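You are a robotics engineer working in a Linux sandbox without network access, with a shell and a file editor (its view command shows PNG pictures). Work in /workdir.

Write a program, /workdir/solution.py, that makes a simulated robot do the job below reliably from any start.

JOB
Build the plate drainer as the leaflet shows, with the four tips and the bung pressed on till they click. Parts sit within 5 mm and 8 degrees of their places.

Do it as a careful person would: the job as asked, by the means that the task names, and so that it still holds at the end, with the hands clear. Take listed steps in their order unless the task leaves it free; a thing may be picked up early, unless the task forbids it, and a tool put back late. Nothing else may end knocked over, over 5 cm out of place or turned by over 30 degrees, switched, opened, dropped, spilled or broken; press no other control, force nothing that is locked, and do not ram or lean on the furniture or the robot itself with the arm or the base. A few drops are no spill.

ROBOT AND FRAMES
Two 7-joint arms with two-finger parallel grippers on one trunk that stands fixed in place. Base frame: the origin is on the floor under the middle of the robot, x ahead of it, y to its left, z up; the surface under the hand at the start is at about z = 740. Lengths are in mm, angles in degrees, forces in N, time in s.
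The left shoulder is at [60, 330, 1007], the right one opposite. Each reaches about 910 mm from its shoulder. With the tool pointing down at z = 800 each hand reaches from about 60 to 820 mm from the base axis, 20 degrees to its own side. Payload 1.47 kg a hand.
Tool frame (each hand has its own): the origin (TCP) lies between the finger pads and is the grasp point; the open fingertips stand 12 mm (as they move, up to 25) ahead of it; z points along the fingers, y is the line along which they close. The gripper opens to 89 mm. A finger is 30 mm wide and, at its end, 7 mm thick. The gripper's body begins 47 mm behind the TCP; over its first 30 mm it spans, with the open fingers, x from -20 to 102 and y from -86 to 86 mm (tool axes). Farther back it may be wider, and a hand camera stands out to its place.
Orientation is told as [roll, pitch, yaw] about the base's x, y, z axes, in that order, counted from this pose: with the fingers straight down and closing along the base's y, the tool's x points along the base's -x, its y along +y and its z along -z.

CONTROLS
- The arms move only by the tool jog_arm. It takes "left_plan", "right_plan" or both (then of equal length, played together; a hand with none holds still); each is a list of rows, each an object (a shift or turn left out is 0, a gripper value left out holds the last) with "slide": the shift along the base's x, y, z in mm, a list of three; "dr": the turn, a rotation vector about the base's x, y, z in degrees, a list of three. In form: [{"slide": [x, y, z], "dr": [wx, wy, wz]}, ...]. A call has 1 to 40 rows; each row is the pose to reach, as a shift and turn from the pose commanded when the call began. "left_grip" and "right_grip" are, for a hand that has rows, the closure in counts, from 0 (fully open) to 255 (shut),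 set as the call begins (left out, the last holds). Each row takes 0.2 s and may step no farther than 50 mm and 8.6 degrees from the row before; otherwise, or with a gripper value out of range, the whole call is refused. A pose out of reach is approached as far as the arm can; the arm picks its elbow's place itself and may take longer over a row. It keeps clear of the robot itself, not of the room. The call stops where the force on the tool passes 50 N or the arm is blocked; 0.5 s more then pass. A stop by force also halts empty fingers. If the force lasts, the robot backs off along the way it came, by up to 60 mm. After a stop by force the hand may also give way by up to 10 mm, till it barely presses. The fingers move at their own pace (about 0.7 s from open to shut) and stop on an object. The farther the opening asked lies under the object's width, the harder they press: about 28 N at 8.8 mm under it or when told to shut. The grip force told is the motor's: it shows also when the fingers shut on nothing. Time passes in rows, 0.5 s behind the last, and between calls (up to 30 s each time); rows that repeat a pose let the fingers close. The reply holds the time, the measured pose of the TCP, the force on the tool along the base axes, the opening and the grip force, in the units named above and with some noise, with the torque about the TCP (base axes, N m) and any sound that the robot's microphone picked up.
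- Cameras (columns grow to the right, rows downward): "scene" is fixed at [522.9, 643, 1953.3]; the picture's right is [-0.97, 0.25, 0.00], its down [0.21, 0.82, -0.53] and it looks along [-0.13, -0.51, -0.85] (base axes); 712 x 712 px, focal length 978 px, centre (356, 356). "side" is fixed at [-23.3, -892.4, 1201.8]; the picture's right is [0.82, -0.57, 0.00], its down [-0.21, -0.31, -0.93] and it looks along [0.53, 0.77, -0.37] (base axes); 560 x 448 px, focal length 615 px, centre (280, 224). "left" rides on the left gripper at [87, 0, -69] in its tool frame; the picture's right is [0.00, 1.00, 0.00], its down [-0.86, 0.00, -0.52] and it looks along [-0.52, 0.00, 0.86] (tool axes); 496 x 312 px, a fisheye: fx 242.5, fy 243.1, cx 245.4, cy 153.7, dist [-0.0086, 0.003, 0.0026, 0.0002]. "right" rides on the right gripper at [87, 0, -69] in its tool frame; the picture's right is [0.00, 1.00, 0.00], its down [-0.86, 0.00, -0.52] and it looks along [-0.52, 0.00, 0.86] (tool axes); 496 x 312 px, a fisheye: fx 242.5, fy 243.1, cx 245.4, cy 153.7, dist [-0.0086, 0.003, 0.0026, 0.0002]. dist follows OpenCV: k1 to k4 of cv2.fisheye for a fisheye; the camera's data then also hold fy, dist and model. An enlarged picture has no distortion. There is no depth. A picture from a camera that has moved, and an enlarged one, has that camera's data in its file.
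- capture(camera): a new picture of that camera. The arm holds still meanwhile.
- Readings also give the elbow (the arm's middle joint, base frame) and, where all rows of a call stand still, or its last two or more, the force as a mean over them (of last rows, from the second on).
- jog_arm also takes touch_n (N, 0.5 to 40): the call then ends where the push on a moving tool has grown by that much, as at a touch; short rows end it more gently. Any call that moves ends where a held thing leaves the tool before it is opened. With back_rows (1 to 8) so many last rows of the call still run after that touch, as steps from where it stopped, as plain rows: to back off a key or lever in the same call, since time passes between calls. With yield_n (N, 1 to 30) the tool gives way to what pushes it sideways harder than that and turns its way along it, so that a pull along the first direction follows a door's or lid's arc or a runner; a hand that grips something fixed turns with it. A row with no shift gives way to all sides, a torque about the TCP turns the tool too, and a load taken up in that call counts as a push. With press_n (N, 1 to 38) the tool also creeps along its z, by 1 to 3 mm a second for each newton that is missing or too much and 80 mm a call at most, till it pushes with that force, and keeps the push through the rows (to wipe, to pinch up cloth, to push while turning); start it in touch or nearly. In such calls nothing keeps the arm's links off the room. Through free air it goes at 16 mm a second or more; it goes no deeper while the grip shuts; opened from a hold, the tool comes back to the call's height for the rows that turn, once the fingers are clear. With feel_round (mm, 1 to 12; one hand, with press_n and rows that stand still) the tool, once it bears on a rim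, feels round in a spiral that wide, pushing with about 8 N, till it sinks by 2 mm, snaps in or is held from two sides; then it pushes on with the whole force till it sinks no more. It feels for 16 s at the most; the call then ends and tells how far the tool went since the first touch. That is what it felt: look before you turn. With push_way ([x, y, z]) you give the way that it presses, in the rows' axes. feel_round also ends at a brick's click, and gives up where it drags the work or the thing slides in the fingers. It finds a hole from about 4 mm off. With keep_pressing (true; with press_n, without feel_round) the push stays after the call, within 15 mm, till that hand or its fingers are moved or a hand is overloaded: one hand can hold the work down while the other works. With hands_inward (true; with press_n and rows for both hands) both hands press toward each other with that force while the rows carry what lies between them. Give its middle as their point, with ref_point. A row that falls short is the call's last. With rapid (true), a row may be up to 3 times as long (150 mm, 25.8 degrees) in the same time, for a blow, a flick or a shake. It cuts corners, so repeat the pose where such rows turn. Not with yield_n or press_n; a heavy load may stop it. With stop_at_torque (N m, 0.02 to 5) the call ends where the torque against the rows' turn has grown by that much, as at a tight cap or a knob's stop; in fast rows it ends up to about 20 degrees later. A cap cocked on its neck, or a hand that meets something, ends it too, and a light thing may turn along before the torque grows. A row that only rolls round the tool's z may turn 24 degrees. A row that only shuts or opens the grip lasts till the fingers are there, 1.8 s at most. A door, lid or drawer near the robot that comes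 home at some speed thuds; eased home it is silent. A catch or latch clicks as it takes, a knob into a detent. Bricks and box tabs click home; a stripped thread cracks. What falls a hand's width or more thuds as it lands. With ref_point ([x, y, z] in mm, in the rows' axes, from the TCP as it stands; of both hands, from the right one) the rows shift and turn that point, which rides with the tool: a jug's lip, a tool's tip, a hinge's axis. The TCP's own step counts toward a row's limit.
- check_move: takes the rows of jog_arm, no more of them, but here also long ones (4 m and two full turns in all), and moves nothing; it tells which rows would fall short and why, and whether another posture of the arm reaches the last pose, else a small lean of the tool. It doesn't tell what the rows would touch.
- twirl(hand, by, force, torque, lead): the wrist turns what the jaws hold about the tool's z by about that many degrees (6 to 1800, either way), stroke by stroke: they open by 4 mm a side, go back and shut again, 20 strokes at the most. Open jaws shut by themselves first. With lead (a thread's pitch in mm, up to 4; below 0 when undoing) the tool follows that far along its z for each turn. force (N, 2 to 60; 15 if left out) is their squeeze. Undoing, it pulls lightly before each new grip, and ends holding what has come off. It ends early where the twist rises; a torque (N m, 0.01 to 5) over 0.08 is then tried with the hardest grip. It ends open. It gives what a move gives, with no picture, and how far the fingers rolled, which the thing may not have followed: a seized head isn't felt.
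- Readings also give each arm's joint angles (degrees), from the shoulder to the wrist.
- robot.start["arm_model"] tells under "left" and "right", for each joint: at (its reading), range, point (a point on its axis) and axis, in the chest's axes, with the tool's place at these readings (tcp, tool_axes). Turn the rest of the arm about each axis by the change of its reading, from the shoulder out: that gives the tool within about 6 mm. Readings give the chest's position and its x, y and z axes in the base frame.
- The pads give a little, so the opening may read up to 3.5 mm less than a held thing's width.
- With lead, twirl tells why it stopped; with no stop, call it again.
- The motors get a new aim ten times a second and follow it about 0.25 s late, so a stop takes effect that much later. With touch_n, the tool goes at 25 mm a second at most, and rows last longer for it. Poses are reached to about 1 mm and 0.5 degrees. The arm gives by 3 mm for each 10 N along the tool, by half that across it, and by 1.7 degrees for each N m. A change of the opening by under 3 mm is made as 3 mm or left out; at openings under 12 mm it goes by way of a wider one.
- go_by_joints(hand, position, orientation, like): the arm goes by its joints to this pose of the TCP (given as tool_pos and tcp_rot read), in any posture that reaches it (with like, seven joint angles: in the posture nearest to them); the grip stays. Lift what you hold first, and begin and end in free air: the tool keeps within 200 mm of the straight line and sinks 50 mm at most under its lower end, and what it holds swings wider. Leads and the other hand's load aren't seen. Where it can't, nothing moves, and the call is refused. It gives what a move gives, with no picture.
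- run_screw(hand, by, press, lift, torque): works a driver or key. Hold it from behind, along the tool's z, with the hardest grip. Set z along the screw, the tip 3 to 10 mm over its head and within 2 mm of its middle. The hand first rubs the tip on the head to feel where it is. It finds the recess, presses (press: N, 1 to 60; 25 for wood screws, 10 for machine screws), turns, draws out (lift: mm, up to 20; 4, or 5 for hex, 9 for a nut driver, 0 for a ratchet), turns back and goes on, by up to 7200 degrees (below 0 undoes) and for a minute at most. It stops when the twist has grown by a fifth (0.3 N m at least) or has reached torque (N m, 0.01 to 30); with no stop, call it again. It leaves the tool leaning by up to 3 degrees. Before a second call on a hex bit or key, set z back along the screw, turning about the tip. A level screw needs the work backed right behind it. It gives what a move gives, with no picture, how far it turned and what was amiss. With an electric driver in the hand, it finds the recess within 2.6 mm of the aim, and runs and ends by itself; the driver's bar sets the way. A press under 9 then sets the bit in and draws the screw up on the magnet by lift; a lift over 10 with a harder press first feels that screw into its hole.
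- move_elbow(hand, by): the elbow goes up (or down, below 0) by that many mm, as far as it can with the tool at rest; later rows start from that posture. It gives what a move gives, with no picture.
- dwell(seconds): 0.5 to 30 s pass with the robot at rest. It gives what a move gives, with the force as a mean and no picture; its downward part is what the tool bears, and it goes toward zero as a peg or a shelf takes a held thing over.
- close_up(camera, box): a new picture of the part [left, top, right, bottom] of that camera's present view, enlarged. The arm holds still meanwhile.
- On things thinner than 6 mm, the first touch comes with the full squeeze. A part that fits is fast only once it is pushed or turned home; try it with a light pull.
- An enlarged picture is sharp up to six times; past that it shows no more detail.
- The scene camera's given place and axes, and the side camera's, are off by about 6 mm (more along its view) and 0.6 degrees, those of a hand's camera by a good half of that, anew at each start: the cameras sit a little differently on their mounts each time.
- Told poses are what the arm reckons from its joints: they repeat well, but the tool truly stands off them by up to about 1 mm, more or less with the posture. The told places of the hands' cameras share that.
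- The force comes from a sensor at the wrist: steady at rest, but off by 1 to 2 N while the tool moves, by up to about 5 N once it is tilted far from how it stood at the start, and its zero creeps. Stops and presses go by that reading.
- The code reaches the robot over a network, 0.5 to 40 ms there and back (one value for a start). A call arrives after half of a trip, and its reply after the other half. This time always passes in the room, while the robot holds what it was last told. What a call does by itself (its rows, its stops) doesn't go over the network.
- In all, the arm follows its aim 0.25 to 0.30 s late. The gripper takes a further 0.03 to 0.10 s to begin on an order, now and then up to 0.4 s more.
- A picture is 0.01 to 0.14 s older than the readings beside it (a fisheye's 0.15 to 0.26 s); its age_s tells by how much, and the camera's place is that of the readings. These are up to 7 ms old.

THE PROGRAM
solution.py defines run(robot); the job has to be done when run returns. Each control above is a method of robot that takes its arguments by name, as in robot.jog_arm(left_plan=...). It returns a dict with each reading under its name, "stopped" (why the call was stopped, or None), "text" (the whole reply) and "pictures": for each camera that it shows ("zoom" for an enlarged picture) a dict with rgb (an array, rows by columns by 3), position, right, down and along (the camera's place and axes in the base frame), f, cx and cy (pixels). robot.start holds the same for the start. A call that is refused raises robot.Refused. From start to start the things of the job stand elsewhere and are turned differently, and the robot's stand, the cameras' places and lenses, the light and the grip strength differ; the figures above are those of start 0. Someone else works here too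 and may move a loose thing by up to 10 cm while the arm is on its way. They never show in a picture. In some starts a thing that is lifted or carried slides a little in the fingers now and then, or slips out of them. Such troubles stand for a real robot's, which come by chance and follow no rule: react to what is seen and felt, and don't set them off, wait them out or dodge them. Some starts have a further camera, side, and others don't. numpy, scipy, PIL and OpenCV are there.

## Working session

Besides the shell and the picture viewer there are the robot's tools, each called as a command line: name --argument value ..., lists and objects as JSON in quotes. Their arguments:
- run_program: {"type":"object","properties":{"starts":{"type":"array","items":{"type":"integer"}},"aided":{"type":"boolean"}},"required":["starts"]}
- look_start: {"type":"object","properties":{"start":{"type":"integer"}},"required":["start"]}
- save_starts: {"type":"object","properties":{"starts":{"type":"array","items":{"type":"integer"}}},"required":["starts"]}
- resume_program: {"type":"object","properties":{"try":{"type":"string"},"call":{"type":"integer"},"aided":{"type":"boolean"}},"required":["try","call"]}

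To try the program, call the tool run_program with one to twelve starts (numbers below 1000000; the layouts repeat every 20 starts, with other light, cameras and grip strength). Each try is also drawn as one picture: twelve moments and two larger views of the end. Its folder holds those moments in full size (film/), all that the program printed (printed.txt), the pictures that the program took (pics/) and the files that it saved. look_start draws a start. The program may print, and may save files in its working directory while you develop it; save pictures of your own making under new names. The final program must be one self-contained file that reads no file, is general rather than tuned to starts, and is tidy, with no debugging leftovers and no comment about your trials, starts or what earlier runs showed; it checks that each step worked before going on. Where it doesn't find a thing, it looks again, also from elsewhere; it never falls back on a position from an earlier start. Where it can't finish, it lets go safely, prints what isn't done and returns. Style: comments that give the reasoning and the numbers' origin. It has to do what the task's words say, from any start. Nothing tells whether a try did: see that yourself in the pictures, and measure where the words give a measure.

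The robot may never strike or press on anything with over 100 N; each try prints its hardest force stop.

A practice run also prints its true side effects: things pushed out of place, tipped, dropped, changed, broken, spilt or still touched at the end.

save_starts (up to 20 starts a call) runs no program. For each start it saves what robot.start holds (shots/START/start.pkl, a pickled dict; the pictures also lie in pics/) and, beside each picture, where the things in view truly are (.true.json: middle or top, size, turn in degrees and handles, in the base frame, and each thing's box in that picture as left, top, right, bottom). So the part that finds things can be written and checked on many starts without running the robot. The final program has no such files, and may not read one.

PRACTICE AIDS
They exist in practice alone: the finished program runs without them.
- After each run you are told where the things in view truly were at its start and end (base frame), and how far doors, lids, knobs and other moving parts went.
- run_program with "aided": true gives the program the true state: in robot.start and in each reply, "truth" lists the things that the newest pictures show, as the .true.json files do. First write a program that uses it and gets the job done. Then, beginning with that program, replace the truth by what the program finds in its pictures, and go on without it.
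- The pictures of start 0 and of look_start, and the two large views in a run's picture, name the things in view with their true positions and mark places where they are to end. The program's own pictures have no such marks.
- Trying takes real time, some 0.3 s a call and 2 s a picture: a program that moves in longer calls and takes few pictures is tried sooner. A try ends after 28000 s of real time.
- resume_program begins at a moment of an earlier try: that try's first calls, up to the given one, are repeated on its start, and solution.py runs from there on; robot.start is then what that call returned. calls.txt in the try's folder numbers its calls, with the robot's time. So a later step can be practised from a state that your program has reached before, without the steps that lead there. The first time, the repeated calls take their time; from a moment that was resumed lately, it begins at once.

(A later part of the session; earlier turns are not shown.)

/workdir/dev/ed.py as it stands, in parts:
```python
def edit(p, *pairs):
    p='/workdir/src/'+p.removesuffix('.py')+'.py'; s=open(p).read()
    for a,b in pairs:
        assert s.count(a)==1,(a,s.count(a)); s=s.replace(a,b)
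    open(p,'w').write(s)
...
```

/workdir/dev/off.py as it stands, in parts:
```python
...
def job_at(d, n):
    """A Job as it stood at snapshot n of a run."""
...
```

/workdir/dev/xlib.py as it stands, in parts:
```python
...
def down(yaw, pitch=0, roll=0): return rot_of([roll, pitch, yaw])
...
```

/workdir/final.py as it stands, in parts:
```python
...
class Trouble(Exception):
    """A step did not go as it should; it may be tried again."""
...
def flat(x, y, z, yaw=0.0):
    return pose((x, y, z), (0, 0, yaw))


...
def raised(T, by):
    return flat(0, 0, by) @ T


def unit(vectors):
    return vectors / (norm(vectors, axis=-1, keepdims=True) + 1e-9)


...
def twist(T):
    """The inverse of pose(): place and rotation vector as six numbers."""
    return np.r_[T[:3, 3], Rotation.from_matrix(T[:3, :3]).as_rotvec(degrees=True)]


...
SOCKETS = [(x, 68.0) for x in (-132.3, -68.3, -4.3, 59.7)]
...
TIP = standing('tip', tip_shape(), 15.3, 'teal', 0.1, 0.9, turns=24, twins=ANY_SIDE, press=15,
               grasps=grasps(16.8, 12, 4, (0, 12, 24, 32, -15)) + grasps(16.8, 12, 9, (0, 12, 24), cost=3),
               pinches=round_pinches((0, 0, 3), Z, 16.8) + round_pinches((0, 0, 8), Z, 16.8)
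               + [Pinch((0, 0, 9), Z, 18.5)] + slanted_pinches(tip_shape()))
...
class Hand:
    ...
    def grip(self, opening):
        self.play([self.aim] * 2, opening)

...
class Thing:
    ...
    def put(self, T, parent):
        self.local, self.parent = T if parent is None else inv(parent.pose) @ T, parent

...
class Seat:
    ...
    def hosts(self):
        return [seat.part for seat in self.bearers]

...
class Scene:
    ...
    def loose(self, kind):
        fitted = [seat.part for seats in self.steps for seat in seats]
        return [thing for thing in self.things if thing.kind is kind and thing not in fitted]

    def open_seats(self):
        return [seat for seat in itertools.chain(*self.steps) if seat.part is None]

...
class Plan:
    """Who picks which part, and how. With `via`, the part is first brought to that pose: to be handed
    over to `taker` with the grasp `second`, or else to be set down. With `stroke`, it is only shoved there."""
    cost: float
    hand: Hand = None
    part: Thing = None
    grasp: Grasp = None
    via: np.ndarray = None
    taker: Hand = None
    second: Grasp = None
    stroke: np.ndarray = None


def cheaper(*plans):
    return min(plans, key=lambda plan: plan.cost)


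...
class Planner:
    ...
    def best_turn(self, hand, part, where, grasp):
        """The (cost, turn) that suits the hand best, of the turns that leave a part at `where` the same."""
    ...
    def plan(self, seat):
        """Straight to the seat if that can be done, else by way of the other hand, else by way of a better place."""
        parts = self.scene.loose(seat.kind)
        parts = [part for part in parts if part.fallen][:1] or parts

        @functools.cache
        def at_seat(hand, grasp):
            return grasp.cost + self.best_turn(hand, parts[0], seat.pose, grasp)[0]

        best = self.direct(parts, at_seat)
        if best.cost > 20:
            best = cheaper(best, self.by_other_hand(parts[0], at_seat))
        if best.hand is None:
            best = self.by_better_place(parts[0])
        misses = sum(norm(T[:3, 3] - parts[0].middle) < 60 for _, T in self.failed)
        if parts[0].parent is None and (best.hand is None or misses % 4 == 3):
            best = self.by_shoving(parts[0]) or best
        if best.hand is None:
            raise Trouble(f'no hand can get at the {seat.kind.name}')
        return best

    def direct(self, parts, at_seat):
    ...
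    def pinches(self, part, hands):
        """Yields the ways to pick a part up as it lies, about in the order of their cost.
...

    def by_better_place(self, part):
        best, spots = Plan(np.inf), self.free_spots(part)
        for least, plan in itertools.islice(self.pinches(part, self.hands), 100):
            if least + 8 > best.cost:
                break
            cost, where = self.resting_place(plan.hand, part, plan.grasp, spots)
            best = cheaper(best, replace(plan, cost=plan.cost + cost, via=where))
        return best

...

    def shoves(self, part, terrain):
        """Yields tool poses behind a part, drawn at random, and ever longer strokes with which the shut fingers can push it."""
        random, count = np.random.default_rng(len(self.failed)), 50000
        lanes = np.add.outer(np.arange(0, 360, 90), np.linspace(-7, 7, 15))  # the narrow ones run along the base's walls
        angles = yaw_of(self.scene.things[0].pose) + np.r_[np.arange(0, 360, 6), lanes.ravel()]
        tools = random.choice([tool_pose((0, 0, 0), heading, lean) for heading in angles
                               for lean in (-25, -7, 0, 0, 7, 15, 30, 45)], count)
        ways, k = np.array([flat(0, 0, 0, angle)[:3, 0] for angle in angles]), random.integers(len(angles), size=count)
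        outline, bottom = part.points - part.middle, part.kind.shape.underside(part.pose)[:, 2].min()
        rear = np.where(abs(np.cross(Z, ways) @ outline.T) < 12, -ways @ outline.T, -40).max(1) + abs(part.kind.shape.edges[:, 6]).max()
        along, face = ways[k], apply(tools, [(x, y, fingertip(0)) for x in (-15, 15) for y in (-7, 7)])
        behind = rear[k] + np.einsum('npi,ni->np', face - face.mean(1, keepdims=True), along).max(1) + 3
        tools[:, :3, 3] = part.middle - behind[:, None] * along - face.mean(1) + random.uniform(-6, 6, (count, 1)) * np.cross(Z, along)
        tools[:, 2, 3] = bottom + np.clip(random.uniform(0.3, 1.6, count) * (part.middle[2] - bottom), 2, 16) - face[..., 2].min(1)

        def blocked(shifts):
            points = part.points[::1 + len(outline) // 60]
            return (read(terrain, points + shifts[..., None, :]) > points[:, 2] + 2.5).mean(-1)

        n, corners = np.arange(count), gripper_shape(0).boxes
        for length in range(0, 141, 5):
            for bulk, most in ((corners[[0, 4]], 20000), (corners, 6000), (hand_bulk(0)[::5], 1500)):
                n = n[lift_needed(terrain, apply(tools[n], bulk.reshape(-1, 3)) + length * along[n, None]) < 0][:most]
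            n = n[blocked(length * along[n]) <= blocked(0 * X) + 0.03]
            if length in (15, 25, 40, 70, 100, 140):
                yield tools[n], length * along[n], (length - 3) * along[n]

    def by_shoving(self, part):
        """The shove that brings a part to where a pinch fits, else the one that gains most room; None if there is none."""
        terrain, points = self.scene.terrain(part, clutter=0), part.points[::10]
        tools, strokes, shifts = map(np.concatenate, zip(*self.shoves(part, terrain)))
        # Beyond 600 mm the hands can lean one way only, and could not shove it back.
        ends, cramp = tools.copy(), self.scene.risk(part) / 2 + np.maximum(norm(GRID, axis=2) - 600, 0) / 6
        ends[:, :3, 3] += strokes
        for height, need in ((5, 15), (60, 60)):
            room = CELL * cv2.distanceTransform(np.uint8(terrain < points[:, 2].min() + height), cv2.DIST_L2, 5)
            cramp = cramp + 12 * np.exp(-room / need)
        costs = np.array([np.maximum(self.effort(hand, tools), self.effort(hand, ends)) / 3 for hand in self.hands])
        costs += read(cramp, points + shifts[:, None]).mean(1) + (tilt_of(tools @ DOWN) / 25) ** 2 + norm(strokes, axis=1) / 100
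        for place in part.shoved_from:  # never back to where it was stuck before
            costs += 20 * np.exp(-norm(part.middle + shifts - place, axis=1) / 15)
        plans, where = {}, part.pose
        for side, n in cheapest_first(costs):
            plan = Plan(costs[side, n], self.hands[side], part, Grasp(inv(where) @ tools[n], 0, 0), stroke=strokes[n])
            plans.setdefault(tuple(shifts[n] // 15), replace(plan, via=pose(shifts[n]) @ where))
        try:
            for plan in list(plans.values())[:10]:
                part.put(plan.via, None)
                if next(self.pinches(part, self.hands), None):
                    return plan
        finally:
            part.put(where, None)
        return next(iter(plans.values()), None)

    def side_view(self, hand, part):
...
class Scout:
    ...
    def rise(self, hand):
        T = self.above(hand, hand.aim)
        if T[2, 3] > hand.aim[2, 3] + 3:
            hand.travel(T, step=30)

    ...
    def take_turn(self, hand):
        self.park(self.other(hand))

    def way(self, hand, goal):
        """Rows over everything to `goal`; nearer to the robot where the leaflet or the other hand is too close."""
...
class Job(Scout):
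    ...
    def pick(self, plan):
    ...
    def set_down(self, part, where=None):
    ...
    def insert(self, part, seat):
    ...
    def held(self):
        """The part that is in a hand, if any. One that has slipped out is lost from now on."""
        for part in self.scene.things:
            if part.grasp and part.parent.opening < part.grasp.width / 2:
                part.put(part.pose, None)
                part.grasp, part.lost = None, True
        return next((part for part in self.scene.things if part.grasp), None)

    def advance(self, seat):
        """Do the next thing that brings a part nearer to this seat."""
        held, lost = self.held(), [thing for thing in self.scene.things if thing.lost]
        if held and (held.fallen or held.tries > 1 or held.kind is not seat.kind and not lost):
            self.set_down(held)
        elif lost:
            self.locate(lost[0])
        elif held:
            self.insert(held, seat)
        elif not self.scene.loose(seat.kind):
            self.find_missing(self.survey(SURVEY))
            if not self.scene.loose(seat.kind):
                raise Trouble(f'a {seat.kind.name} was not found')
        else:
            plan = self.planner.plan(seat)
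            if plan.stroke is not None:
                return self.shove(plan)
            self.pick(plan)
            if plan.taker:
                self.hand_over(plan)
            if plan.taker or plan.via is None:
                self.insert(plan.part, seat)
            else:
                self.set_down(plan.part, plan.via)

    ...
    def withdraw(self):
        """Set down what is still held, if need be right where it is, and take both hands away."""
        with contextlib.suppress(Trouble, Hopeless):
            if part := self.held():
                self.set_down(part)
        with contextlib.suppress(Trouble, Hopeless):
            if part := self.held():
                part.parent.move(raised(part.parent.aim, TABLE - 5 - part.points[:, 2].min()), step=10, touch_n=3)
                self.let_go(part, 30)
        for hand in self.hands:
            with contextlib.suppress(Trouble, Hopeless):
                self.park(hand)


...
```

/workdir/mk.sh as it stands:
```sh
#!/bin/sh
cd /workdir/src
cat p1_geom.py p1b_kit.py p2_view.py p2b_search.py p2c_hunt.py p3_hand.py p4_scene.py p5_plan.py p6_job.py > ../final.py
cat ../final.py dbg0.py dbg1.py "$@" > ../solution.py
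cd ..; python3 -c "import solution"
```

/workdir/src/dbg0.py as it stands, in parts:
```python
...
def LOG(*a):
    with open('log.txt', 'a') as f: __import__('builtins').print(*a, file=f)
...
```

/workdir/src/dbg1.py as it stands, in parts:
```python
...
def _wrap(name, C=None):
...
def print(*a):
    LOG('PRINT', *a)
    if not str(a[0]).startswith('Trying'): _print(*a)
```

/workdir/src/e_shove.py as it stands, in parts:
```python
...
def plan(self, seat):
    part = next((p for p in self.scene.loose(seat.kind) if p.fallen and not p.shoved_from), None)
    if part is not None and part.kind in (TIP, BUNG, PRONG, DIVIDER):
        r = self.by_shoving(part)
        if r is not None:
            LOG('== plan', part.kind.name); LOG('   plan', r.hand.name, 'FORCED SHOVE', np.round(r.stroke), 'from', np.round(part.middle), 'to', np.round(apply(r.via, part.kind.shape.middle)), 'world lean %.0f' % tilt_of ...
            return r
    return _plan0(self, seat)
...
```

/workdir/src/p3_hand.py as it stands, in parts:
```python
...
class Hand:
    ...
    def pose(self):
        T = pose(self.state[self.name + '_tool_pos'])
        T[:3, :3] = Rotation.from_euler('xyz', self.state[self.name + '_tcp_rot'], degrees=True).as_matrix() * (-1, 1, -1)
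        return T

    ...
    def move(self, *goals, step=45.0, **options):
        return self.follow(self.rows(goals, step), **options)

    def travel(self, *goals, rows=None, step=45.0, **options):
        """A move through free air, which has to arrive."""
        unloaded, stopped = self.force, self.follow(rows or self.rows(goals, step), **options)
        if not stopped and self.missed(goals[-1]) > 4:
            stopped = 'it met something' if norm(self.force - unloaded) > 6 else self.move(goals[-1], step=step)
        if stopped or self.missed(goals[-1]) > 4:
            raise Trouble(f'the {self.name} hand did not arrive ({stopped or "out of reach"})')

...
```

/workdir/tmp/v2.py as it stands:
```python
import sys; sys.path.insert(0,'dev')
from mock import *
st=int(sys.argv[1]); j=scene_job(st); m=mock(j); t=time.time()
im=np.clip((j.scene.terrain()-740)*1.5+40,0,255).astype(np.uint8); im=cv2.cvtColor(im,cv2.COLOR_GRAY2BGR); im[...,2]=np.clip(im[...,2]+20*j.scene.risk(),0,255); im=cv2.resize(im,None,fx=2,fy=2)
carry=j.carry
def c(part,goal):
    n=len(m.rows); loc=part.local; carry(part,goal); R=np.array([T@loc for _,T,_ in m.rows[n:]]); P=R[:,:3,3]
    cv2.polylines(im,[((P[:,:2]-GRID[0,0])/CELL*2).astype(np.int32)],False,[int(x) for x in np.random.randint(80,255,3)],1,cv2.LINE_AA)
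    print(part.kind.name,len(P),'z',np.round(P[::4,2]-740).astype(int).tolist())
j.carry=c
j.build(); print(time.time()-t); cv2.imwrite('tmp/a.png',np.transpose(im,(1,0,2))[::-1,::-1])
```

```bash
cd /workdir; sed -n 1,96p src/p6_job.py; sed -n 470,620p src/p6_job.py; cat src/e_drop3.py src/e_shove.py
```

```text
# ---------------------------------------------------------------- getting about and finding things

# Survey places (x, y to the hand's own side, lean): the first two see the whole table, the rest see behind things.
SURVEY = [(540, 330, 31), (390, 380, 10)]
SECOND_SURVEY = [(380, 170, 10), (600, 170, 20), (580, 490, 20)]


class Scout:
    """Moves the hands about the table and keeps the scene true to it."""

    def __init__(self, robot):
        state = dict(robot.start)
        self.hands = [Hand(robot, name, state) for name in ('left', 'right')]
        self.scene, self.base = Scene(), None
        self.planner = Planner(self.scene, self.hands)

    def above(self, hand, T):
        return cruising(T, np.vstack([bulk_of(hand, self.scene.held_by(hand)), (-16, 0, 26), (16, 0, 26)]))

    def rise(self, hand):
        T = self.above(hand, hand.aim)
        if T[2, 3] > hand.aim[2, 3] + 3:
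            hand.travel(T, step=30)

    def park(self, hand):
        if hand.missed(hand.rest) > 20:
            self.rise(hand)
            if hand.can_follow(rows := self.way(hand, hand.rest)):
                hand.travel(hand.rest, rows=rows)
        if hand.strained or hand.missed(hand.rest) > 20:
            hand.unwind()

    def refresh(self, hand):
        self.park(hand)
        hand.unwind()

    def other(self, hand):
        return self.hands[hand is self.hands[0]]

    def take_turn(self, hand):
        self.park(self.other(hand))

    def way(self, hand, goal):
        """Rows over everything to `goal`; nearer to the robot where the leaflet or the other hand is too close."""
        start, bulk = hand.aim, np.vstack([hand_bulk(89)[::7], bulk_of(hand, self.scene.held_by(hand))])
        tall = [(thing.kind.shape, thing.pose) for thing in self.scene.things if thing.kind is LEAFLET]
        tall.append((hand_shape(round(self.other(hand).opening)), self.other(hand).pose))

        def room(way):
            points = apply(np.array(hand.rows(way, 45)), bulk).reshape(-1, 3)
            return min(gap_to(shape, apply(inv(T), points)) for shape, T in tall)

        ways = [[goal]]
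        for back in (0, 50, 100):
            x = min(start[0, 3], goal[0, 3]) - back
            ways.append([flat(x - T[0, 3], 0, 0) @ T for T in (start, goal)] + [goal])
        return hand.rows(ways[0] if room(ways[0]) == 14 else max(ways, key=room), 45)

    def fly(self, hand, goal, opening=None):
        """An arm that falls short of a row strays from its way, so each way is checked first."""
        self.rise(hand)
        if not hand.can_follow(rows := self.way(hand, goal)):
            self.refresh(hand)
            if not hand.can_follow(rows := self.way(hand, goal)):
                raise Trouble(f'the {hand.name} hand cannot get there')
        hand.travel(goal, rows=rows, opening=opening)

    def survey(self, places):
        views = []
        for hand in self.hands:
            self.take_turn(hand)
            for x, y, lean in places:
                self.fly(hand, tool_pose((x, y * hand.side, 1030), 0, lean), opening=None if self.scene.held_by(hand) else 89)
                views.append(hand.look())
        return views

    def circle(self, target, count, points=None, azimuth=45):
        """Pictures of a place from several sides, by the free hand that gets round it best."""
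        tours = {hand: [self.planner.viewpoint(hand, target, azimuth + 360 * k / count) for k in range(count)]
                 for hand in self.hands if self.scene.held_by(hand) is None}
        hand, views = min(tours, key=lambda hand: sum(cost for cost, _ in tours[hand]) + 2 * (abs(hand.pose[1, 3]) > 480)), []
        stops = sorted([T for _, T in tours[hand] if T is not None], key=hand.roll)
        self.take_turn(hand)
        for T in stops[::-1 if hand.roll(hand.aim) > 0 else 1]:
            try:
                self.fly(hand, T, opening=89)
            except Trouble:
                continue  # the other sides will do
            views.append(hand.look(points))
        return views

    def close_looks(self, kind, T):
        return self.circle(apply(T, kind.shape.middle), 3, apply(T, kind.shape.edges[:, :3]))

        self.planner.failed.pop()
        hand.move(raised(T, -4), step=3, touch_n=3)
        part.grasp = replace(part.grasp, back=where[2, :3])
        self.let_go(part, 30)

    # ---- putting in

    def measure_held(self, part, views, doubtful):
        """Between the pads a part can shift along the tool's x and z and swing about its y, which its
        own hand's camera tells worst. Where it may have slid, the other hand takes a look from the side."""
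        along, helper = 0.05 if part.kind is HOOP else 1, self.other(part.parent)
        firm, slid = (along, 0.5, along, 0.8, 0.8 * along, 0.1), (4, 0.5, 4, 0.8, 5, 0.1)
        fit = self.fit_held(part, views, firm)
        doubtful = doubtful or fit.support < 0.6 or self.fit_held(part, views, slid).support > fit.support + 0.2
        if doubtful and (side := self.planner.side_view(helper, part)) is not None:
            with contextlib.suppress(Trouble):
                self.fly(helper, side, opening=89)
                both = self.fit_held(part, [*views, helper.look(part.points)], slid)
                if abs(both.change).max() > 1.5:  # by less than that the two cameras may disagree
                    self.confirm(part, both, 0.5)
                    fit = self.fit_held(part, views, firm)
            self.park(helper)
        self.confirm(part, fit, 0.45)

    def measure_seat(self, hand, part, seat, doubtful):
        wide = hand.look()
        if not self.measure_on_table(self.base, [wide], 0.5 if part.tries == 1 else 0.35):  # the part hides much of it
            self.find_again(self.base)
            raise Trouble('the base had been moved')
        mouth = apply(raised(seat.pose, seat.depth - 8), part.kind.shape.edges[:, :3] * (1.3, 1.3, 0))
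        close = [hand.look(np.vstack([part.points, mouth]))]
        if close[0].focal[0] < 800 and part.kind is not HOOP:
            eye = wide.camera[:3, 3]
            close.append(hand.look(mouth[[norm(mouth - eye, axis=1).argmin()]]))
        for bearer, host in zip(seat.bearers, seat.hosts):
            if host is self.base:
                self.measure_on_table(host, [wide, *close], 0.35)
            elif not self.measure(host, close, self.play_of(host), 0.35):
                self.doubt(bearer)
                raise Trouble(f'the {host.kind.name} is not in its place')
        self.measure_held(part, close, doubtful)
        if part.kind is HOOP:
            self.measure_leg(hand, part, seat)

    def measure_leg(self, hand, hoop, seat):
        """Hold the leg nearest to the camera half in front of its hole and see how much it covers."""
        eye = (hand.pose @ hand.mount)[:3, 3]
        side = np.sign(apply(inv(hoop.pose), eye)[0])
        rail, local = min(zip(seat.hosts, seat.locals), key=lambda pair: norm(pair[0].pose[:3, 3] - eye))
        for beyond in (0, 4, -4, 8, -8):
            hole, eye = apply(rail.pose, (local[0, 3], 0, 21.3)), (hand.pose @ hand.mount)[:3, 3]
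            edge = apply(hoop.pose, (side * (44.4 + beyond), 0, 0))
            goal = hole + (eye - edge) * 10 / (eye - edge)[2]
            hand.travel(flat(*goal - edge) @ hand.pose, step=8)
            view = hand.look([hole])
            self.measure(rail, [view], (0.4, 0.4, 0.1, 0.05, 0.05, 0.05), 0.35)
            shift = shift_over_hole(view, HOOP.shape, hoop.pose, apply(rail.pose, (local[0, 3], 0, 21.3)))
            if shift is not None:
                return hoop.put(flat(*0.95 * shift) @ hoop.pose, hand)

    @staticmethod
    def play_of(part):
        """Seated parts have half a millimetre of play. Slender ones may lean in it by up to 3 degrees,
        which takes the tip on a prong 6 mm aside."""
        shift, lean = 3 if part.kind is TIP else 0.6, 1.5 if part.kind in (PRONG, HOOP, TIP) else 0.3
        return shift, shift, 0.4, lean, lean, 0.6

    def lower(self, hand, T, depth, force):
        """From `depth` + 3 above `T` down to a touch; slowly where the part enters and where it lands."""
        heights = np.r_[np.arange(depth + 1.5, depth - 5, -1.5), np.arange(depth - 8, 4, -5), np.arange(3, -4.5, -1.5)]
        heights = np.minimum.accumulate(heights)
        touched = hand.play([raised(T, h) for h in heights[heights < hand.aim[2, 3] - T[2, 3]]], touch_n=force)
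        return touched, hand.pose[2, 3] - T[2, 3]

    def press(self, hand, part, force):
        """Returns whether the part clicked on and has not popped off again. Once it is half in, it is pressed on harder."""
        heard, height = '', hand.pose[2, 3]
        for more in (0, 3, 6, 9):
            hand.play([hand.aim] * 8, press_n=min(force + more, 36), push_way=[0, 0, -1])
            heard += hand.state['text']
            if re.search(r'\b(snap|click)', heard) or height - hand.pose[2, 3] < 4:
                break
        for _ in range(6):  # the arm is a spring of 0.3 mm/N that stays wound up after a press
            if hand.force[2] > 2.5:
                hand.play([raised(hand.aim, 0.3 * hand.force[2])] * 3)
                heard += hand.state['text']
        self.check_hold(part)
        return re.findall(r'\b(snap|click|pop)', heard)[-1:] in (['snap'], ['click'])

    def push_home(self, hand, part, T, depth, left):
        """After a first touch short of the bottom, push on a little harder for as long as that gains anything."""
        for tries in range(5):
            before, (touched, left) = left, self.lower(hand, T, depth, 6)
            self.check_hold(part)
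            if not touched or left < 3 or (tries and before - left < 1):
                break
        return left

    def insert(self, part, seat):
        hand, kind = part.parent, part.kind
        turn = self.planner.best_turn(hand, part, seat.pose, replace(part.grasp, tool=inv(part.local)))[1]
        if turn is None:
            part.tries = 2
            raise Trouble(f'the {kind.name} cannot be brought to its place as it is held')

        def tool(height, nudge=(0, 0)):
            T = raised(seat.pose, height) @ turn @ inv(part.local)
            return flat(*nudge[0] * np.cross(T[:3, 1], Z)[:2] + nudge[1] * T[:2, 1], 0) @ T

        def hover():
            """The more the hand leans, the more steeply it looks down: draw back so that the part does not hide its seat."""
            T = tool(seat.depth + 16)
            return flat(*-20 * T[:2, 2], 0) @ T

        part.fallen, part.tries = False, part.tries + 1
        self.take_turn(hand)
        self.carry(part, hover())
        left = 0
        for attempt, nudge in enumerate(NUDGES):
            # A part that touched well above the mouth has slid in the fingers.
            self.measure_seat(hand, part, seat, attempt % 3 == 2 or left > seat.depth + 4)
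            unloaded = hand.force[2]
            hand.travel(tool(seat.depth + 12, nudge), step=8)
            hand.move(tool(seat.depth + 3, nudge), step=3, touch_n=3)
            touched, left = self.lower(hand, tool(0, nudge), seat.depth, 3)
            self.check_hold(part)
            # A tip goes 2 mm onto its prong before it binds. On the rim, a push would roll it round between the pads.
            on_rim = kind is TIP and left > seat.depth - 1 and attempt % 3 < 2
            if kind.press and not on_rim:
                left = 0 if self.press(hand, part, kind.press + 2.5 * (attempt // 3)) else seat.depth
            elif not kind.press and touched and left > 3:
                left = self.push_home(hand, part, tool(0, nudge), seat.depth, left)
            if left < min(seat.depth / 2, 9):
                break
            self.lift_out(part, unloaded)
            hand.travel(max(hand.aim, tool(seat.depth + 10), key=lambda T: T[2, 3]), hover(), step=15)
            self.check_hold(part)
        else:
            self.doubt(*seat.bearers)
            raise Trouble(f'the {kind.name} does not go in')
        self.let_go(part, 30)
        # A part that has not gone right down stays lost till a look from all sides has settled it;
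        # so does a prong that had fallen over, as it would go in upside down just as well.
        if left < 3 and not (kind is PRONG and tilt_of(part.origin) > 5):
            seat.take(part)
            part.lost = False
            if not self.measure(part, [hand.look(part.points)], self.play_of(part), 0.3):
                self.doubt(seat)
            elif kind is HOOP:
                seat.take(part)  # it leans at the least touch

# deliberate drops for development: each part of these kinds once, 1.3 to 5.5 s after lift-off; seats that cannot be filled are skipped
import random as _r
DROP = dict(p=0.5, kinds=('rail', 'hoop', 'tip'), rng=None, done=set())
_carry = Job.carry
def carry(self, part, goal):
    hand = part.parent
    rng = DROP['rng'] = DROP['rng'] or _r.Random(int(self.base.pose[0, 3] * 1000) + 7)
    if id(part) in DROP['done'] or part.kind.name not in DROP['kinds']: return _carry(self, part, goal)
    DROP['done'].add(id(part))
    if rng.random() > DROP['p']: return _carry(self, part, goal)
    rows = low_way(self.scene, hand, part, goal); k = rng.randrange(5, min(len(rows), 27) + 1)
    hand.follow(rows[:k - 1]); hand.play((rows[k - 1:] + [goal] * 3)[:3], opening=part.grasp.width + 9)
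    hand.play([raised(hand.aim, 25)] * 2)
    hand.move(raised(hand.aim, 30)); hand.grip(0); LOG('   DROPPED at row %d of %d' % (k, len(rows)), np.round(part.middle).tolist())
    raise Trouble('test drop')
Job.carry = carry
_fill = Job.fill_seats
def fill_seats(self):
    for _ in range(8):
        try: return _fill(self)
        except (Trouble, Hopeless) as e:
            seat = self.scene.open_seats()[0]; print('SKIP', seat.kind.name, e)
            if self.held(): raise
            for t in self.scene.things:
                if t.lost and t.kind is seat.kind: self.scene.things.remove(t); break
            else:
                for t in self.scene.things:
                    if t.fallen and t.kind is seat.kind: t.kind = replace(t.kind); t.fallen = False; break
            for row in self.scene.steps:
                row[:] = [s for s in row if s is not seat and seat not in s.bearers]
Job.fill_seats = fill_seats
# development: every fallen part is shoved once before it is picked
DROP['p'] = 0.6
_plan0 = Planner.plan
def plan(self, seat):
    part = next((p for p in self.scene.loose(seat.kind) if p.fallen and not p.shoved_from), None)
    if part is not None and part.kind in (TIP, BUNG, PRONG, DIVIDER):
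        r = self.by_shoving(part)
        if r is not None:
            LOG('== plan', part.kind.name); LOG('   plan', r.hand.name, 'FORCED SHOVE', np.round(r.stroke), 'from', np.round(part.middle), 'to', np.round(apply(r.via, part.kind.shape.middle)), 'world lean %.0f' % tilt_of(part.pose @ r.grasp.tool @ DOWN))
            return r
    return _plan0(self, seat)
Planner.plan = plan
```

```bash
cd /workdir; cat > tmp/edit.py <<'EOF'
import sys; sys.path.insert(0,'dev'); from ed import *
edit('p5_plan',
('''    over to `taker` with the grasp `second`, or else to be set down. With `stroke`, it is only shoved there."""''',
 '''    over to `taker` with the grasp `second`, or else to be set down. With `stroke`, it is only shoved there.
    With `first`, the other hand begins by lifting something out of the way."""'''),
('''    stroke: np.ndarray = None

''','''    stroke: np.ndarray = None
    first: 'Plan' = None

'''),
('''            best = self.by_better_place(parts[0])
''','''            best = self.by_better_place(parts[0], self.hands)
'''),
('''            best = self.by_shoving(parts[0]) or best
''','''            best = self.way_out(parts[0]) or best
'''),
('''    def by_better_place(self, part):
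''','''    def by_better_place(self, part, hands):
'''),
('''itertools.islice(self.pinches(part, self.hands), 100)''','''itertools.islice(self.pinches(part, hands), 100)'''),
('''    def shoves(self, part, terrain):
''','''    def way_out(self, part):
        """For a part that cannot be pinched where it lies. Shoves come first, as they undo nothing that is built."""
        in_vain = sum(norm(part.middle - place) < 5 for place in part.shoved_from)
        shove, enough = self.by_shoving(part) if in_vain < 4 else (None, False)
        return shove if enough and in_vain < 2 else self.by_making_room(part) or shove

    def by_making_room(self, part):
        """One hand holds up a prong that has no tip yet, while the other fetches the part from beside its socket."""
        best = Plan(np.inf)
        bare = [seat.hosts[0] for seat in self.scene.open_seats() if seat.kind is TIP and all(seat.hosts)]
        for prong, (lifter, fetcher) in itertools.product(bare, (self.hands, self.hands[::-1])):
            lift = self.direct([prong], lambda hand, grasp: grasp.cost if hand is lifter else np.inf)
            prong.lost = True  # so that it does not count as an obstacle
            fetch = self.by_better_place(part, [fetcher])
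            prong.lost = False
            best = cheaper(best, replace(fetch, cost=fetch.cost + lift.cost, first=lift))
        return best if best.hand else None

    def shoves(self, part, terrain):
'''),
('''        """The shove that brings a part to where a pinch fits, else the one that gains most room; None if there is none."""''',
 '''        """The shove that brings a part to where a pinch fits and True, else the one that gains most room, if any, and False."""'''),
('''                    return plan
        finally:
            part.put(where, None)
        return next(iter(plans.values()), None)
''','''                    return plan, True
        finally:
            part.put(where, None)
        return next(iter(plans.values()), None), False
'''))
edit('p6_job',
('''            part.put(plan.via, None)
        hand.travel(raised(hand.aim, 15), step=4)
        self.rise(hand)
''','''            hand.move(pose(-3 * unit(plan.stroke)) @ hand.aim, step=3)  # so as not to drag up what it has run into
            part.put(plan.via, None)
        hand.travel(raised(hand.aim, 15), step=4)
        self.rise(hand)

    def take_out(self, plan):
        """Lift a part out of its seat. That is then the first open one again, so the part soon goes back."""
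        seat = next(seat for seat in itertools.chain(*self.scene.steps) if seat.part is plan.part)
        seat.part = None
        self.pick(plan)
        plan.hand.travel(raised(plan.hand.aim, seat.depth + 5), step=5)
'''),
('''        """The part that is in a hand, if any. One that has slipped out is lost from now on."""''',
 '''        """The part that is in a hand, if any; of two, the fallen one. One that has slipped out is lost from now on."""'''),
('''        return next((part for part in self.scene.things if part.grasp), None)
''','''        return max((part for part in self.scene.things if part.grasp), key=lambda part: part.fallen, default=None)
'''),
('''                return self.shove(plan)
''','''                return self.shove(plan)
            if plan.first:
                self.take_out(plan.first)
'''),
('''        with contextlib.suppress(Trouble, Hopeless):
            if part := self.held():
                self.set_down(part)
''','''        with contextlib.suppress(Trouble, Hopeless):
            while part := self.held():
                self.set_down(part)
'''),
('''            if part := self.held():
                part.parent.move(''','''            while part := self.held():
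                part.parent.move('''))
EOF
python3 tmp/edit.py; sed -i 's/r = self.by_shoving(part)$/r = self.by_shoving(part)[0]/' src/e_shove.py; sed -n 1,194p src/p3_hand.py | sed -n 1,200p
```

```text
# ---------------------------------------------------------------- the arms

class Hand:
    """One arm with its gripper and camera. `state` holds the newest readings and is shared by both."""

    def __init__(self, robot, name, state):
        self.robot, self.name, self.state = robot, name, state
        model = robot.start['arm_model'][name]
        self.shoulder = np.add(state['chest position'], model['point'][0])
        self.side = 1 if name == 'left' else -1
        self.rest = tool_pose((330, 500 * self.side, 1030), 30 * self.side)  # out of the other hand's way
        self.roll_sign = -np.sign(np.dot(model['axis'][6], model['tool_axes'][2]))
        picture = robot.start['pictures'].get(name) or robot.capture(camera=name)['pictures'][name]
        camera = pose(picture['position'])
        camera[:3, :3] = Rotation.from_matrix(np.transpose([picture[k] for k in ('right', 'down', 'along')])).as_matrix()
        self.mount, self.lens, self.aim = inv(self.pose) @ camera, picture, self.pose
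        self.grey = np.array([168, 174, 190])  # how the base's floor shows, till it has been measured
        self.knocks = 0

    @property
    def pose(self):
        T = pose(self.state[self.name + '_tool_pos'])
        T[:3, :3] = Rotation.from_euler('xyz', self.state[self.name + '_tcp_rot'], degrees=True).as_matrix() * (-1, 1, -1)
        return T

    @property
    def opening(self):
        return self.state[self.name + '_opening']

    @property
    def force(self):
        return np.array(self.state[self.name + '_ft_force'])

    @property
    def joints(self):
        return self.state[self.name + '_joint angles']

    @property
    def strained(self):
        """Joints 1 and 3 wind up against each other as the hand goes round and round, and the wrist may flip over."""
        return max(abs(self.joints[k]) for k in (0, 2, 4)) > 120 or self.joints[5] < 0

    def bearing(self, T):
        return np.degrees(np.arctan2(T[..., 1, 3] - self.shoulder[1], T[..., 0, 3] - self.shoulder[0]))

    def posture(self, T):
        """The stretch from shoulder to wrist, and the angles of joints 5 to 7 if the elbow is up.

        By the arm model the upper arm is 298 mm long and the forearm 351 mm, with its axis 13 degrees
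        steeper than that line; the wrist lies 247 mm behind the TCP and 76 mm off the tool's axis.
        """
        x, z = T[..., :3, 0], T[..., :3, 2]
        behind = T[..., :3, 3] - 247 * z - self.shoulder
        forearm = unit(behind) - 0.7 * Z
        for _ in range(3):
            hinge = unit(np.cross(forearm, z))
            wrist = behind - 76 * np.cross(z, hinge)
            stretch, level = norm(wrist, axis=-1), unit(wrist * (1, 1, 0))
            pitch = np.arcsin(wrist[..., 2] / stretch) - np.radians(13) \
                - np.arccos(np.minimum((351 ** 2 + stretch ** 2 - 298 ** 2) / (2 * 351 * stretch), 1))
            forearm = level * np.cos(pitch)[..., None] + Z * np.sin(pitch)[..., None]
        roll = np.degrees(np.arctan2((x * hinge).sum(-1), (x * np.cross(z, hinge)).sum(-1)))
        return stretch, angle_between(hinge, np.cross(Z, level)), angle_between(forearm, z), roll

    def roll(self, T):
        return self.posture(T)[3]

    def effort(self, T):
        """A cost that grows toward the ends of the arm's reach (139 to 649 mm to the wrist) and of the wrist's turns.
        With joint 6 straight the wrist would flip over."""
        stretch, swivel, bend, roll = self.posture(T)
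        body, tilt = T[..., :2, 3] - 120 * T[..., :2, 2], tilt_of(T @ DOWN)
        apart = norm(body - self.shoulder[:2] * (1, -1), axis=-1)  # the other shoulder is in the way within 200 mm
        excesses = (stretch - 560) / 35, (330 - stretch) / 45, (300 - apart) / 40, (swivel - 65) / 20, (42 - bend) / 12, (bend - 115) / 12
        cost = sum(np.maximum(excess, 0) ** 2 for excess in excesses) + (roll / 105) ** 4 + (tilt / 55) ** 4
        possible = (165 < stretch) & (stretch < 636) & (apart > 220) & (swivel < 105) & (bend > 12) & (abs(roll) < 150) & (tilt < 95)
        return np.where(possible, cost, np.inf)

    def within_reach(self, T):
        """The pose, drawn toward the shoulder as far as need be."""
        T = T.copy()
        for _ in range(60):
            if self.posture(T)[0] > 628:
                T[:2, 3] += 0.015 * (self.shoulder - T[:3, 3])[:2]
        return T

    def call(self, control, **arguments):
        try:
            return getattr(self.robot, control)(**arguments)
        except self.robot.Refused as refusal:
            raise Trouble(f'{control} was refused: {refusal}') from None

    def plan_for(self, rows):
        plan, last = [], np.zeros(3)
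        for T in rows:
            turn = twist(T @ inv(self.aim))[3:]
            last = min(turn, turn - 360 * unit(turn), key=lambda vector: norm(vector - last))  # on past half a turn
            plan.append({'slide': (T[:3, 3] - self.aim[:3, 3]).tolist(), 'dr': last.tolist()})
        return {self.name + '_plan': plan}

    def play(self, rows, opening=None, **options):
        """One jog through these tool poses. Returns why it stopped, or None."""
        if opening is not None:
            options[self.name + '_grip'] = int(np.clip(round(255 * (1 - opening / 89.3)), 0, 255))
        self.state.update(self.call('jog_arm', **self.plan_for(rows), **options))
        # Rows count from the commanded pose, which is not told. Joint friction keeps the tool up to
        # 0.5 mm off it, either way; taking over half of each miss corrects that without hunting.
        miss = twist(inv(rows[-1]) @ self.pose)
        astray = self.state['stopped'] or 'press_n' in options or norm(miss) > 2.5
        self.aim = self.pose if astray else rows[-1] @ pose(miss[:3] / 2, miss[3:] / 2)
        if re.search('passed its limit|blocked', self.state['stopped'] or ''):
            self.knocks += 1
            if self.knocks > 1:
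                raise Hopeless(f'the {self.name} hand keeps running into something')
        return self.state['stopped']

    def numbers(self, goals):
        """Place, tilt and heading of the present aim and of each goal. Between these the tool moves evenly;
        the headings are counted on so that the wrist turns the way that its range allows."""
        poses = np.array([self.aim, *goals])
        near = self.bearing(poses) + np.r_[self.roll_sign * self.joints[6], self.roll(poses[1:])]
        headings = near + wrap(yaw_of(poses @ DOWN) - near)
        return np.array([np.r_[T[:3, 3], twist(flat(0, 0, 0, -yaw) @ T @ DOWN)[3:], yaw] for T, yaw in zip(poses, headings)])

    @staticmethod
    def pose_of(numbers):
        return flat(*numbers[:3], numbers[6]) @ pose(turn=numbers[3:6]) @ DOWN

    def rows_along(self, numbers, step, turn=8):
        """Evenly spaced rows along a line through the numbers, from behind the first to the last."""
        steps = np.diff(numbers, axis=0)
        counts = np.r_[0, np.cumsum(np.maximum(norm(steps[:, :3], axis=1) / step, norm(steps[:, 3:], axis=1) / turn) + 1e-6)]
        at = np.linspace(0, counts[-1], int(counts[-1]) + 2)[1:]
        return [self.pose_of(row) for row in np.transpose([np.interp(at, counts, column) for column in numbers.T])]

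    def rows(self, goals, step, turn=8):
        """Through the goals in straight lines. The arm lags, so a repeated row keeps each corner."""
        numbers = self.numbers(goals)
        return [T for k, goal in enumerate(goals) for T in self.rows_along(numbers[k:k + 2], step, turn) + [goal]]

    def can_follow(self, rows):
        """From its present posture; a check takes 40 rows at most."""
        return 'fall short' not in self.call('check_move', **self.plan_for(rows[::-1 - len(rows) // 40][::-1]))['text']

    def missed(self, T):
        return norm(self.pose[:3, 3] - T[:3, 3])

    def follow(self, rows, opening=None, **options):
        """Returns why it stopped, or None."""
        for k in range(0, len(rows), 21):  # 21 rows turn by less than 180 degrees
            if self.play(rows[k:k + 21], opening, **options):
                return self.state['stopped']
            if self.missed(rows[k:k + 21][-1]) > 20:
                return 'out of reach'
        return None

    def move(self, *goals, step=45.0, **options):
        return self.follow(self.rows(goals, step), **options)

    def travel(self, *goals, rows=None, step=45.0, **options):
        """A move through free air, which has to arrive."""
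        unloaded, stopped = self.force, self.follow(rows or self.rows(goals, step), **options)
        if not stopped and self.missed(goals[-1]) > 4:
            stopped = 'it met something' if norm(self.force - unloaded) > 6 else self.move(goals[-1], step=step)
        if stopped or self.missed(goals[-1]) > 4:
            raise Trouble(f'the {self.name} hand did not arrive ({stopped or "out of reach"})')

    def unwind(self):
        """To its place of rest by the joints, into the posture that has the elbow up and all joints near mid range."""
        if self.aim[2, 3] < self.rest[2, 3] - 20:  # the tool may sink by 50 mm on the way
            self.move(raised(self.aim, self.rest[2, 3] - self.aim[2, 3]))
        angles = Rotation.from_matrix(self.rest[:3, :3] * (-1, 1, -1)).as_euler('xyz', degrees=True)
        with contextlib.suppress(Trouble):  # where it finds no way, nothing moves
            self.state.update(self.call('go_by_joints', hand=self.name, position=self.rest[:3, 3].tolist(),
                                        orientation=angles.tolist(), like=[-30, -30, 0, 135, 0, 75, 0]))
            self.aim = self.pose
        if self.missed(self.rest) > 20:
            raise Trouble(f'the {self.name} hand cannot get back to its place of rest')

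    def grip(self, opening):
        self.play([self.aim] * 2, opening)

    def look(self, points=None):
        """A wide picture, or one enlarged (six times at most) to just hold these points."""
        if points is None:
            return View(self, self.call('capture', camera=self.name)['pictures'][self.name])
        wide = View(self, self.lens)
        pixels = np.clip(wide.project(points), 0, wide.size)
        half = np.clip(np.ptp(pixels, axis=0).max() / 2 + 12, wide.size[0] / 12, wide.size[1] / 2)
        middle = np.clip((pixels.min(0) + pixels.max(0)) / 2, half, wide.size - half)
        box = [int(v) for v in (*(middle - half), *(middle + half))]
        return View(self, self.call('close_up', camera=self.name, box=box)['pictures']['zoom'])
```

```bash
cd /workdir; cat > src/e_between.py <<'EOF'
# development: tips are let fall between two prongs
import random as _r
BTW = dict(done=set(), rng=None)
_insert0 = Job.insert
def insert(self, part, seat):
    if part.kind is not TIP or id(part) in BTW['done']: return _insert0(self, part, seat)
    BTW['done'].add(id(part)); hand = part.parent
    rng = BTW['rng'] = BTW['rng'] or _r.Random(int(self.base.pose[0, 3] * 1000) + 7)
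    k = self.scene.steps[4].index(seat)
    if k == 0 and rng.random() < 0.5: return _insert0(self, part, seat)
    x = SOCKETS[k][0] + (32 if k == 0 else -32 if k == 3 else rng.choice((-32, 32)))
    held = replace(part.grasp, tool=inv(part.local), opening=24)
    for z in (50, 60, 70, 80, 90, 100, 115):
        where = self.base.pose @ flat(x + rng.uniform(-3, 3), 64 + rng.uniform(-6, 4), z)
        cost, turn = self.planner.best_turn(hand, part, where, held)
        if cost < 25: break
    if turn is None: return _insert0(self, part, seat)
    T = where @ turn @ inv(part.local)
    self.take_turn(hand); self.carry(part, raised(T, 130 - z)); hand.travel(T, step=8)
    hand.grip(23); hand.travel(raised(T, 135 - z), step=10); hand.grip(0); LOG('   DROPPED tip', k, 'from', z)
    raise Trouble('test drop')
Job.insert = insert
_wrap('take_out')
EOF
./mk.sh e_between.py; cat > tmp/m4.py <<'EOF'
import sys; sys.path.insert(0, "/workdir"); from dev.off import *
j,S=job_at('runs/036_start75',20)
part=[t for t in j.scene.loose(TIP) if t.fallen][0]
for k in range(3):
    t=time.time(); p=j.planner.plan(j.scene.open_seats()[0]); print(p.hand.name,p.cost,p.stroke,p.first and (p.first.hand.name,p.first.part.middle),None if p.via is None else twist(p.via),time.time()-t)
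    part.shoved_from.append(part.middle)
EOF
python3 tmp/m4.py; python3 tmp/v2.py 1 | tail -3
```

```text
right 25.27331978427285 None ('left', array([491.5 ,   1.83, 804.37])) [570.   -71.03 755.77  97.8   62.31 -42.31] 10.094918966293335
right 25.27331978427285 None ('left', array([491.5 ,   1.83, 804.37])) [570.   -71.03 755.77  97.8   62.31 -42.31] 10.485604047775269
right 25.27331978427285 None ('left', array([491.5 ,   1.83, 804.37])) [570.   -71.03 755.77  97.8   62.31 -42.31] 10.510910749435425
divider 21 z [15, 37, 40, 88, 109, 110]
divider 21 z [15, 37, 40, 91, 109, 110]
12.284524202346802
```

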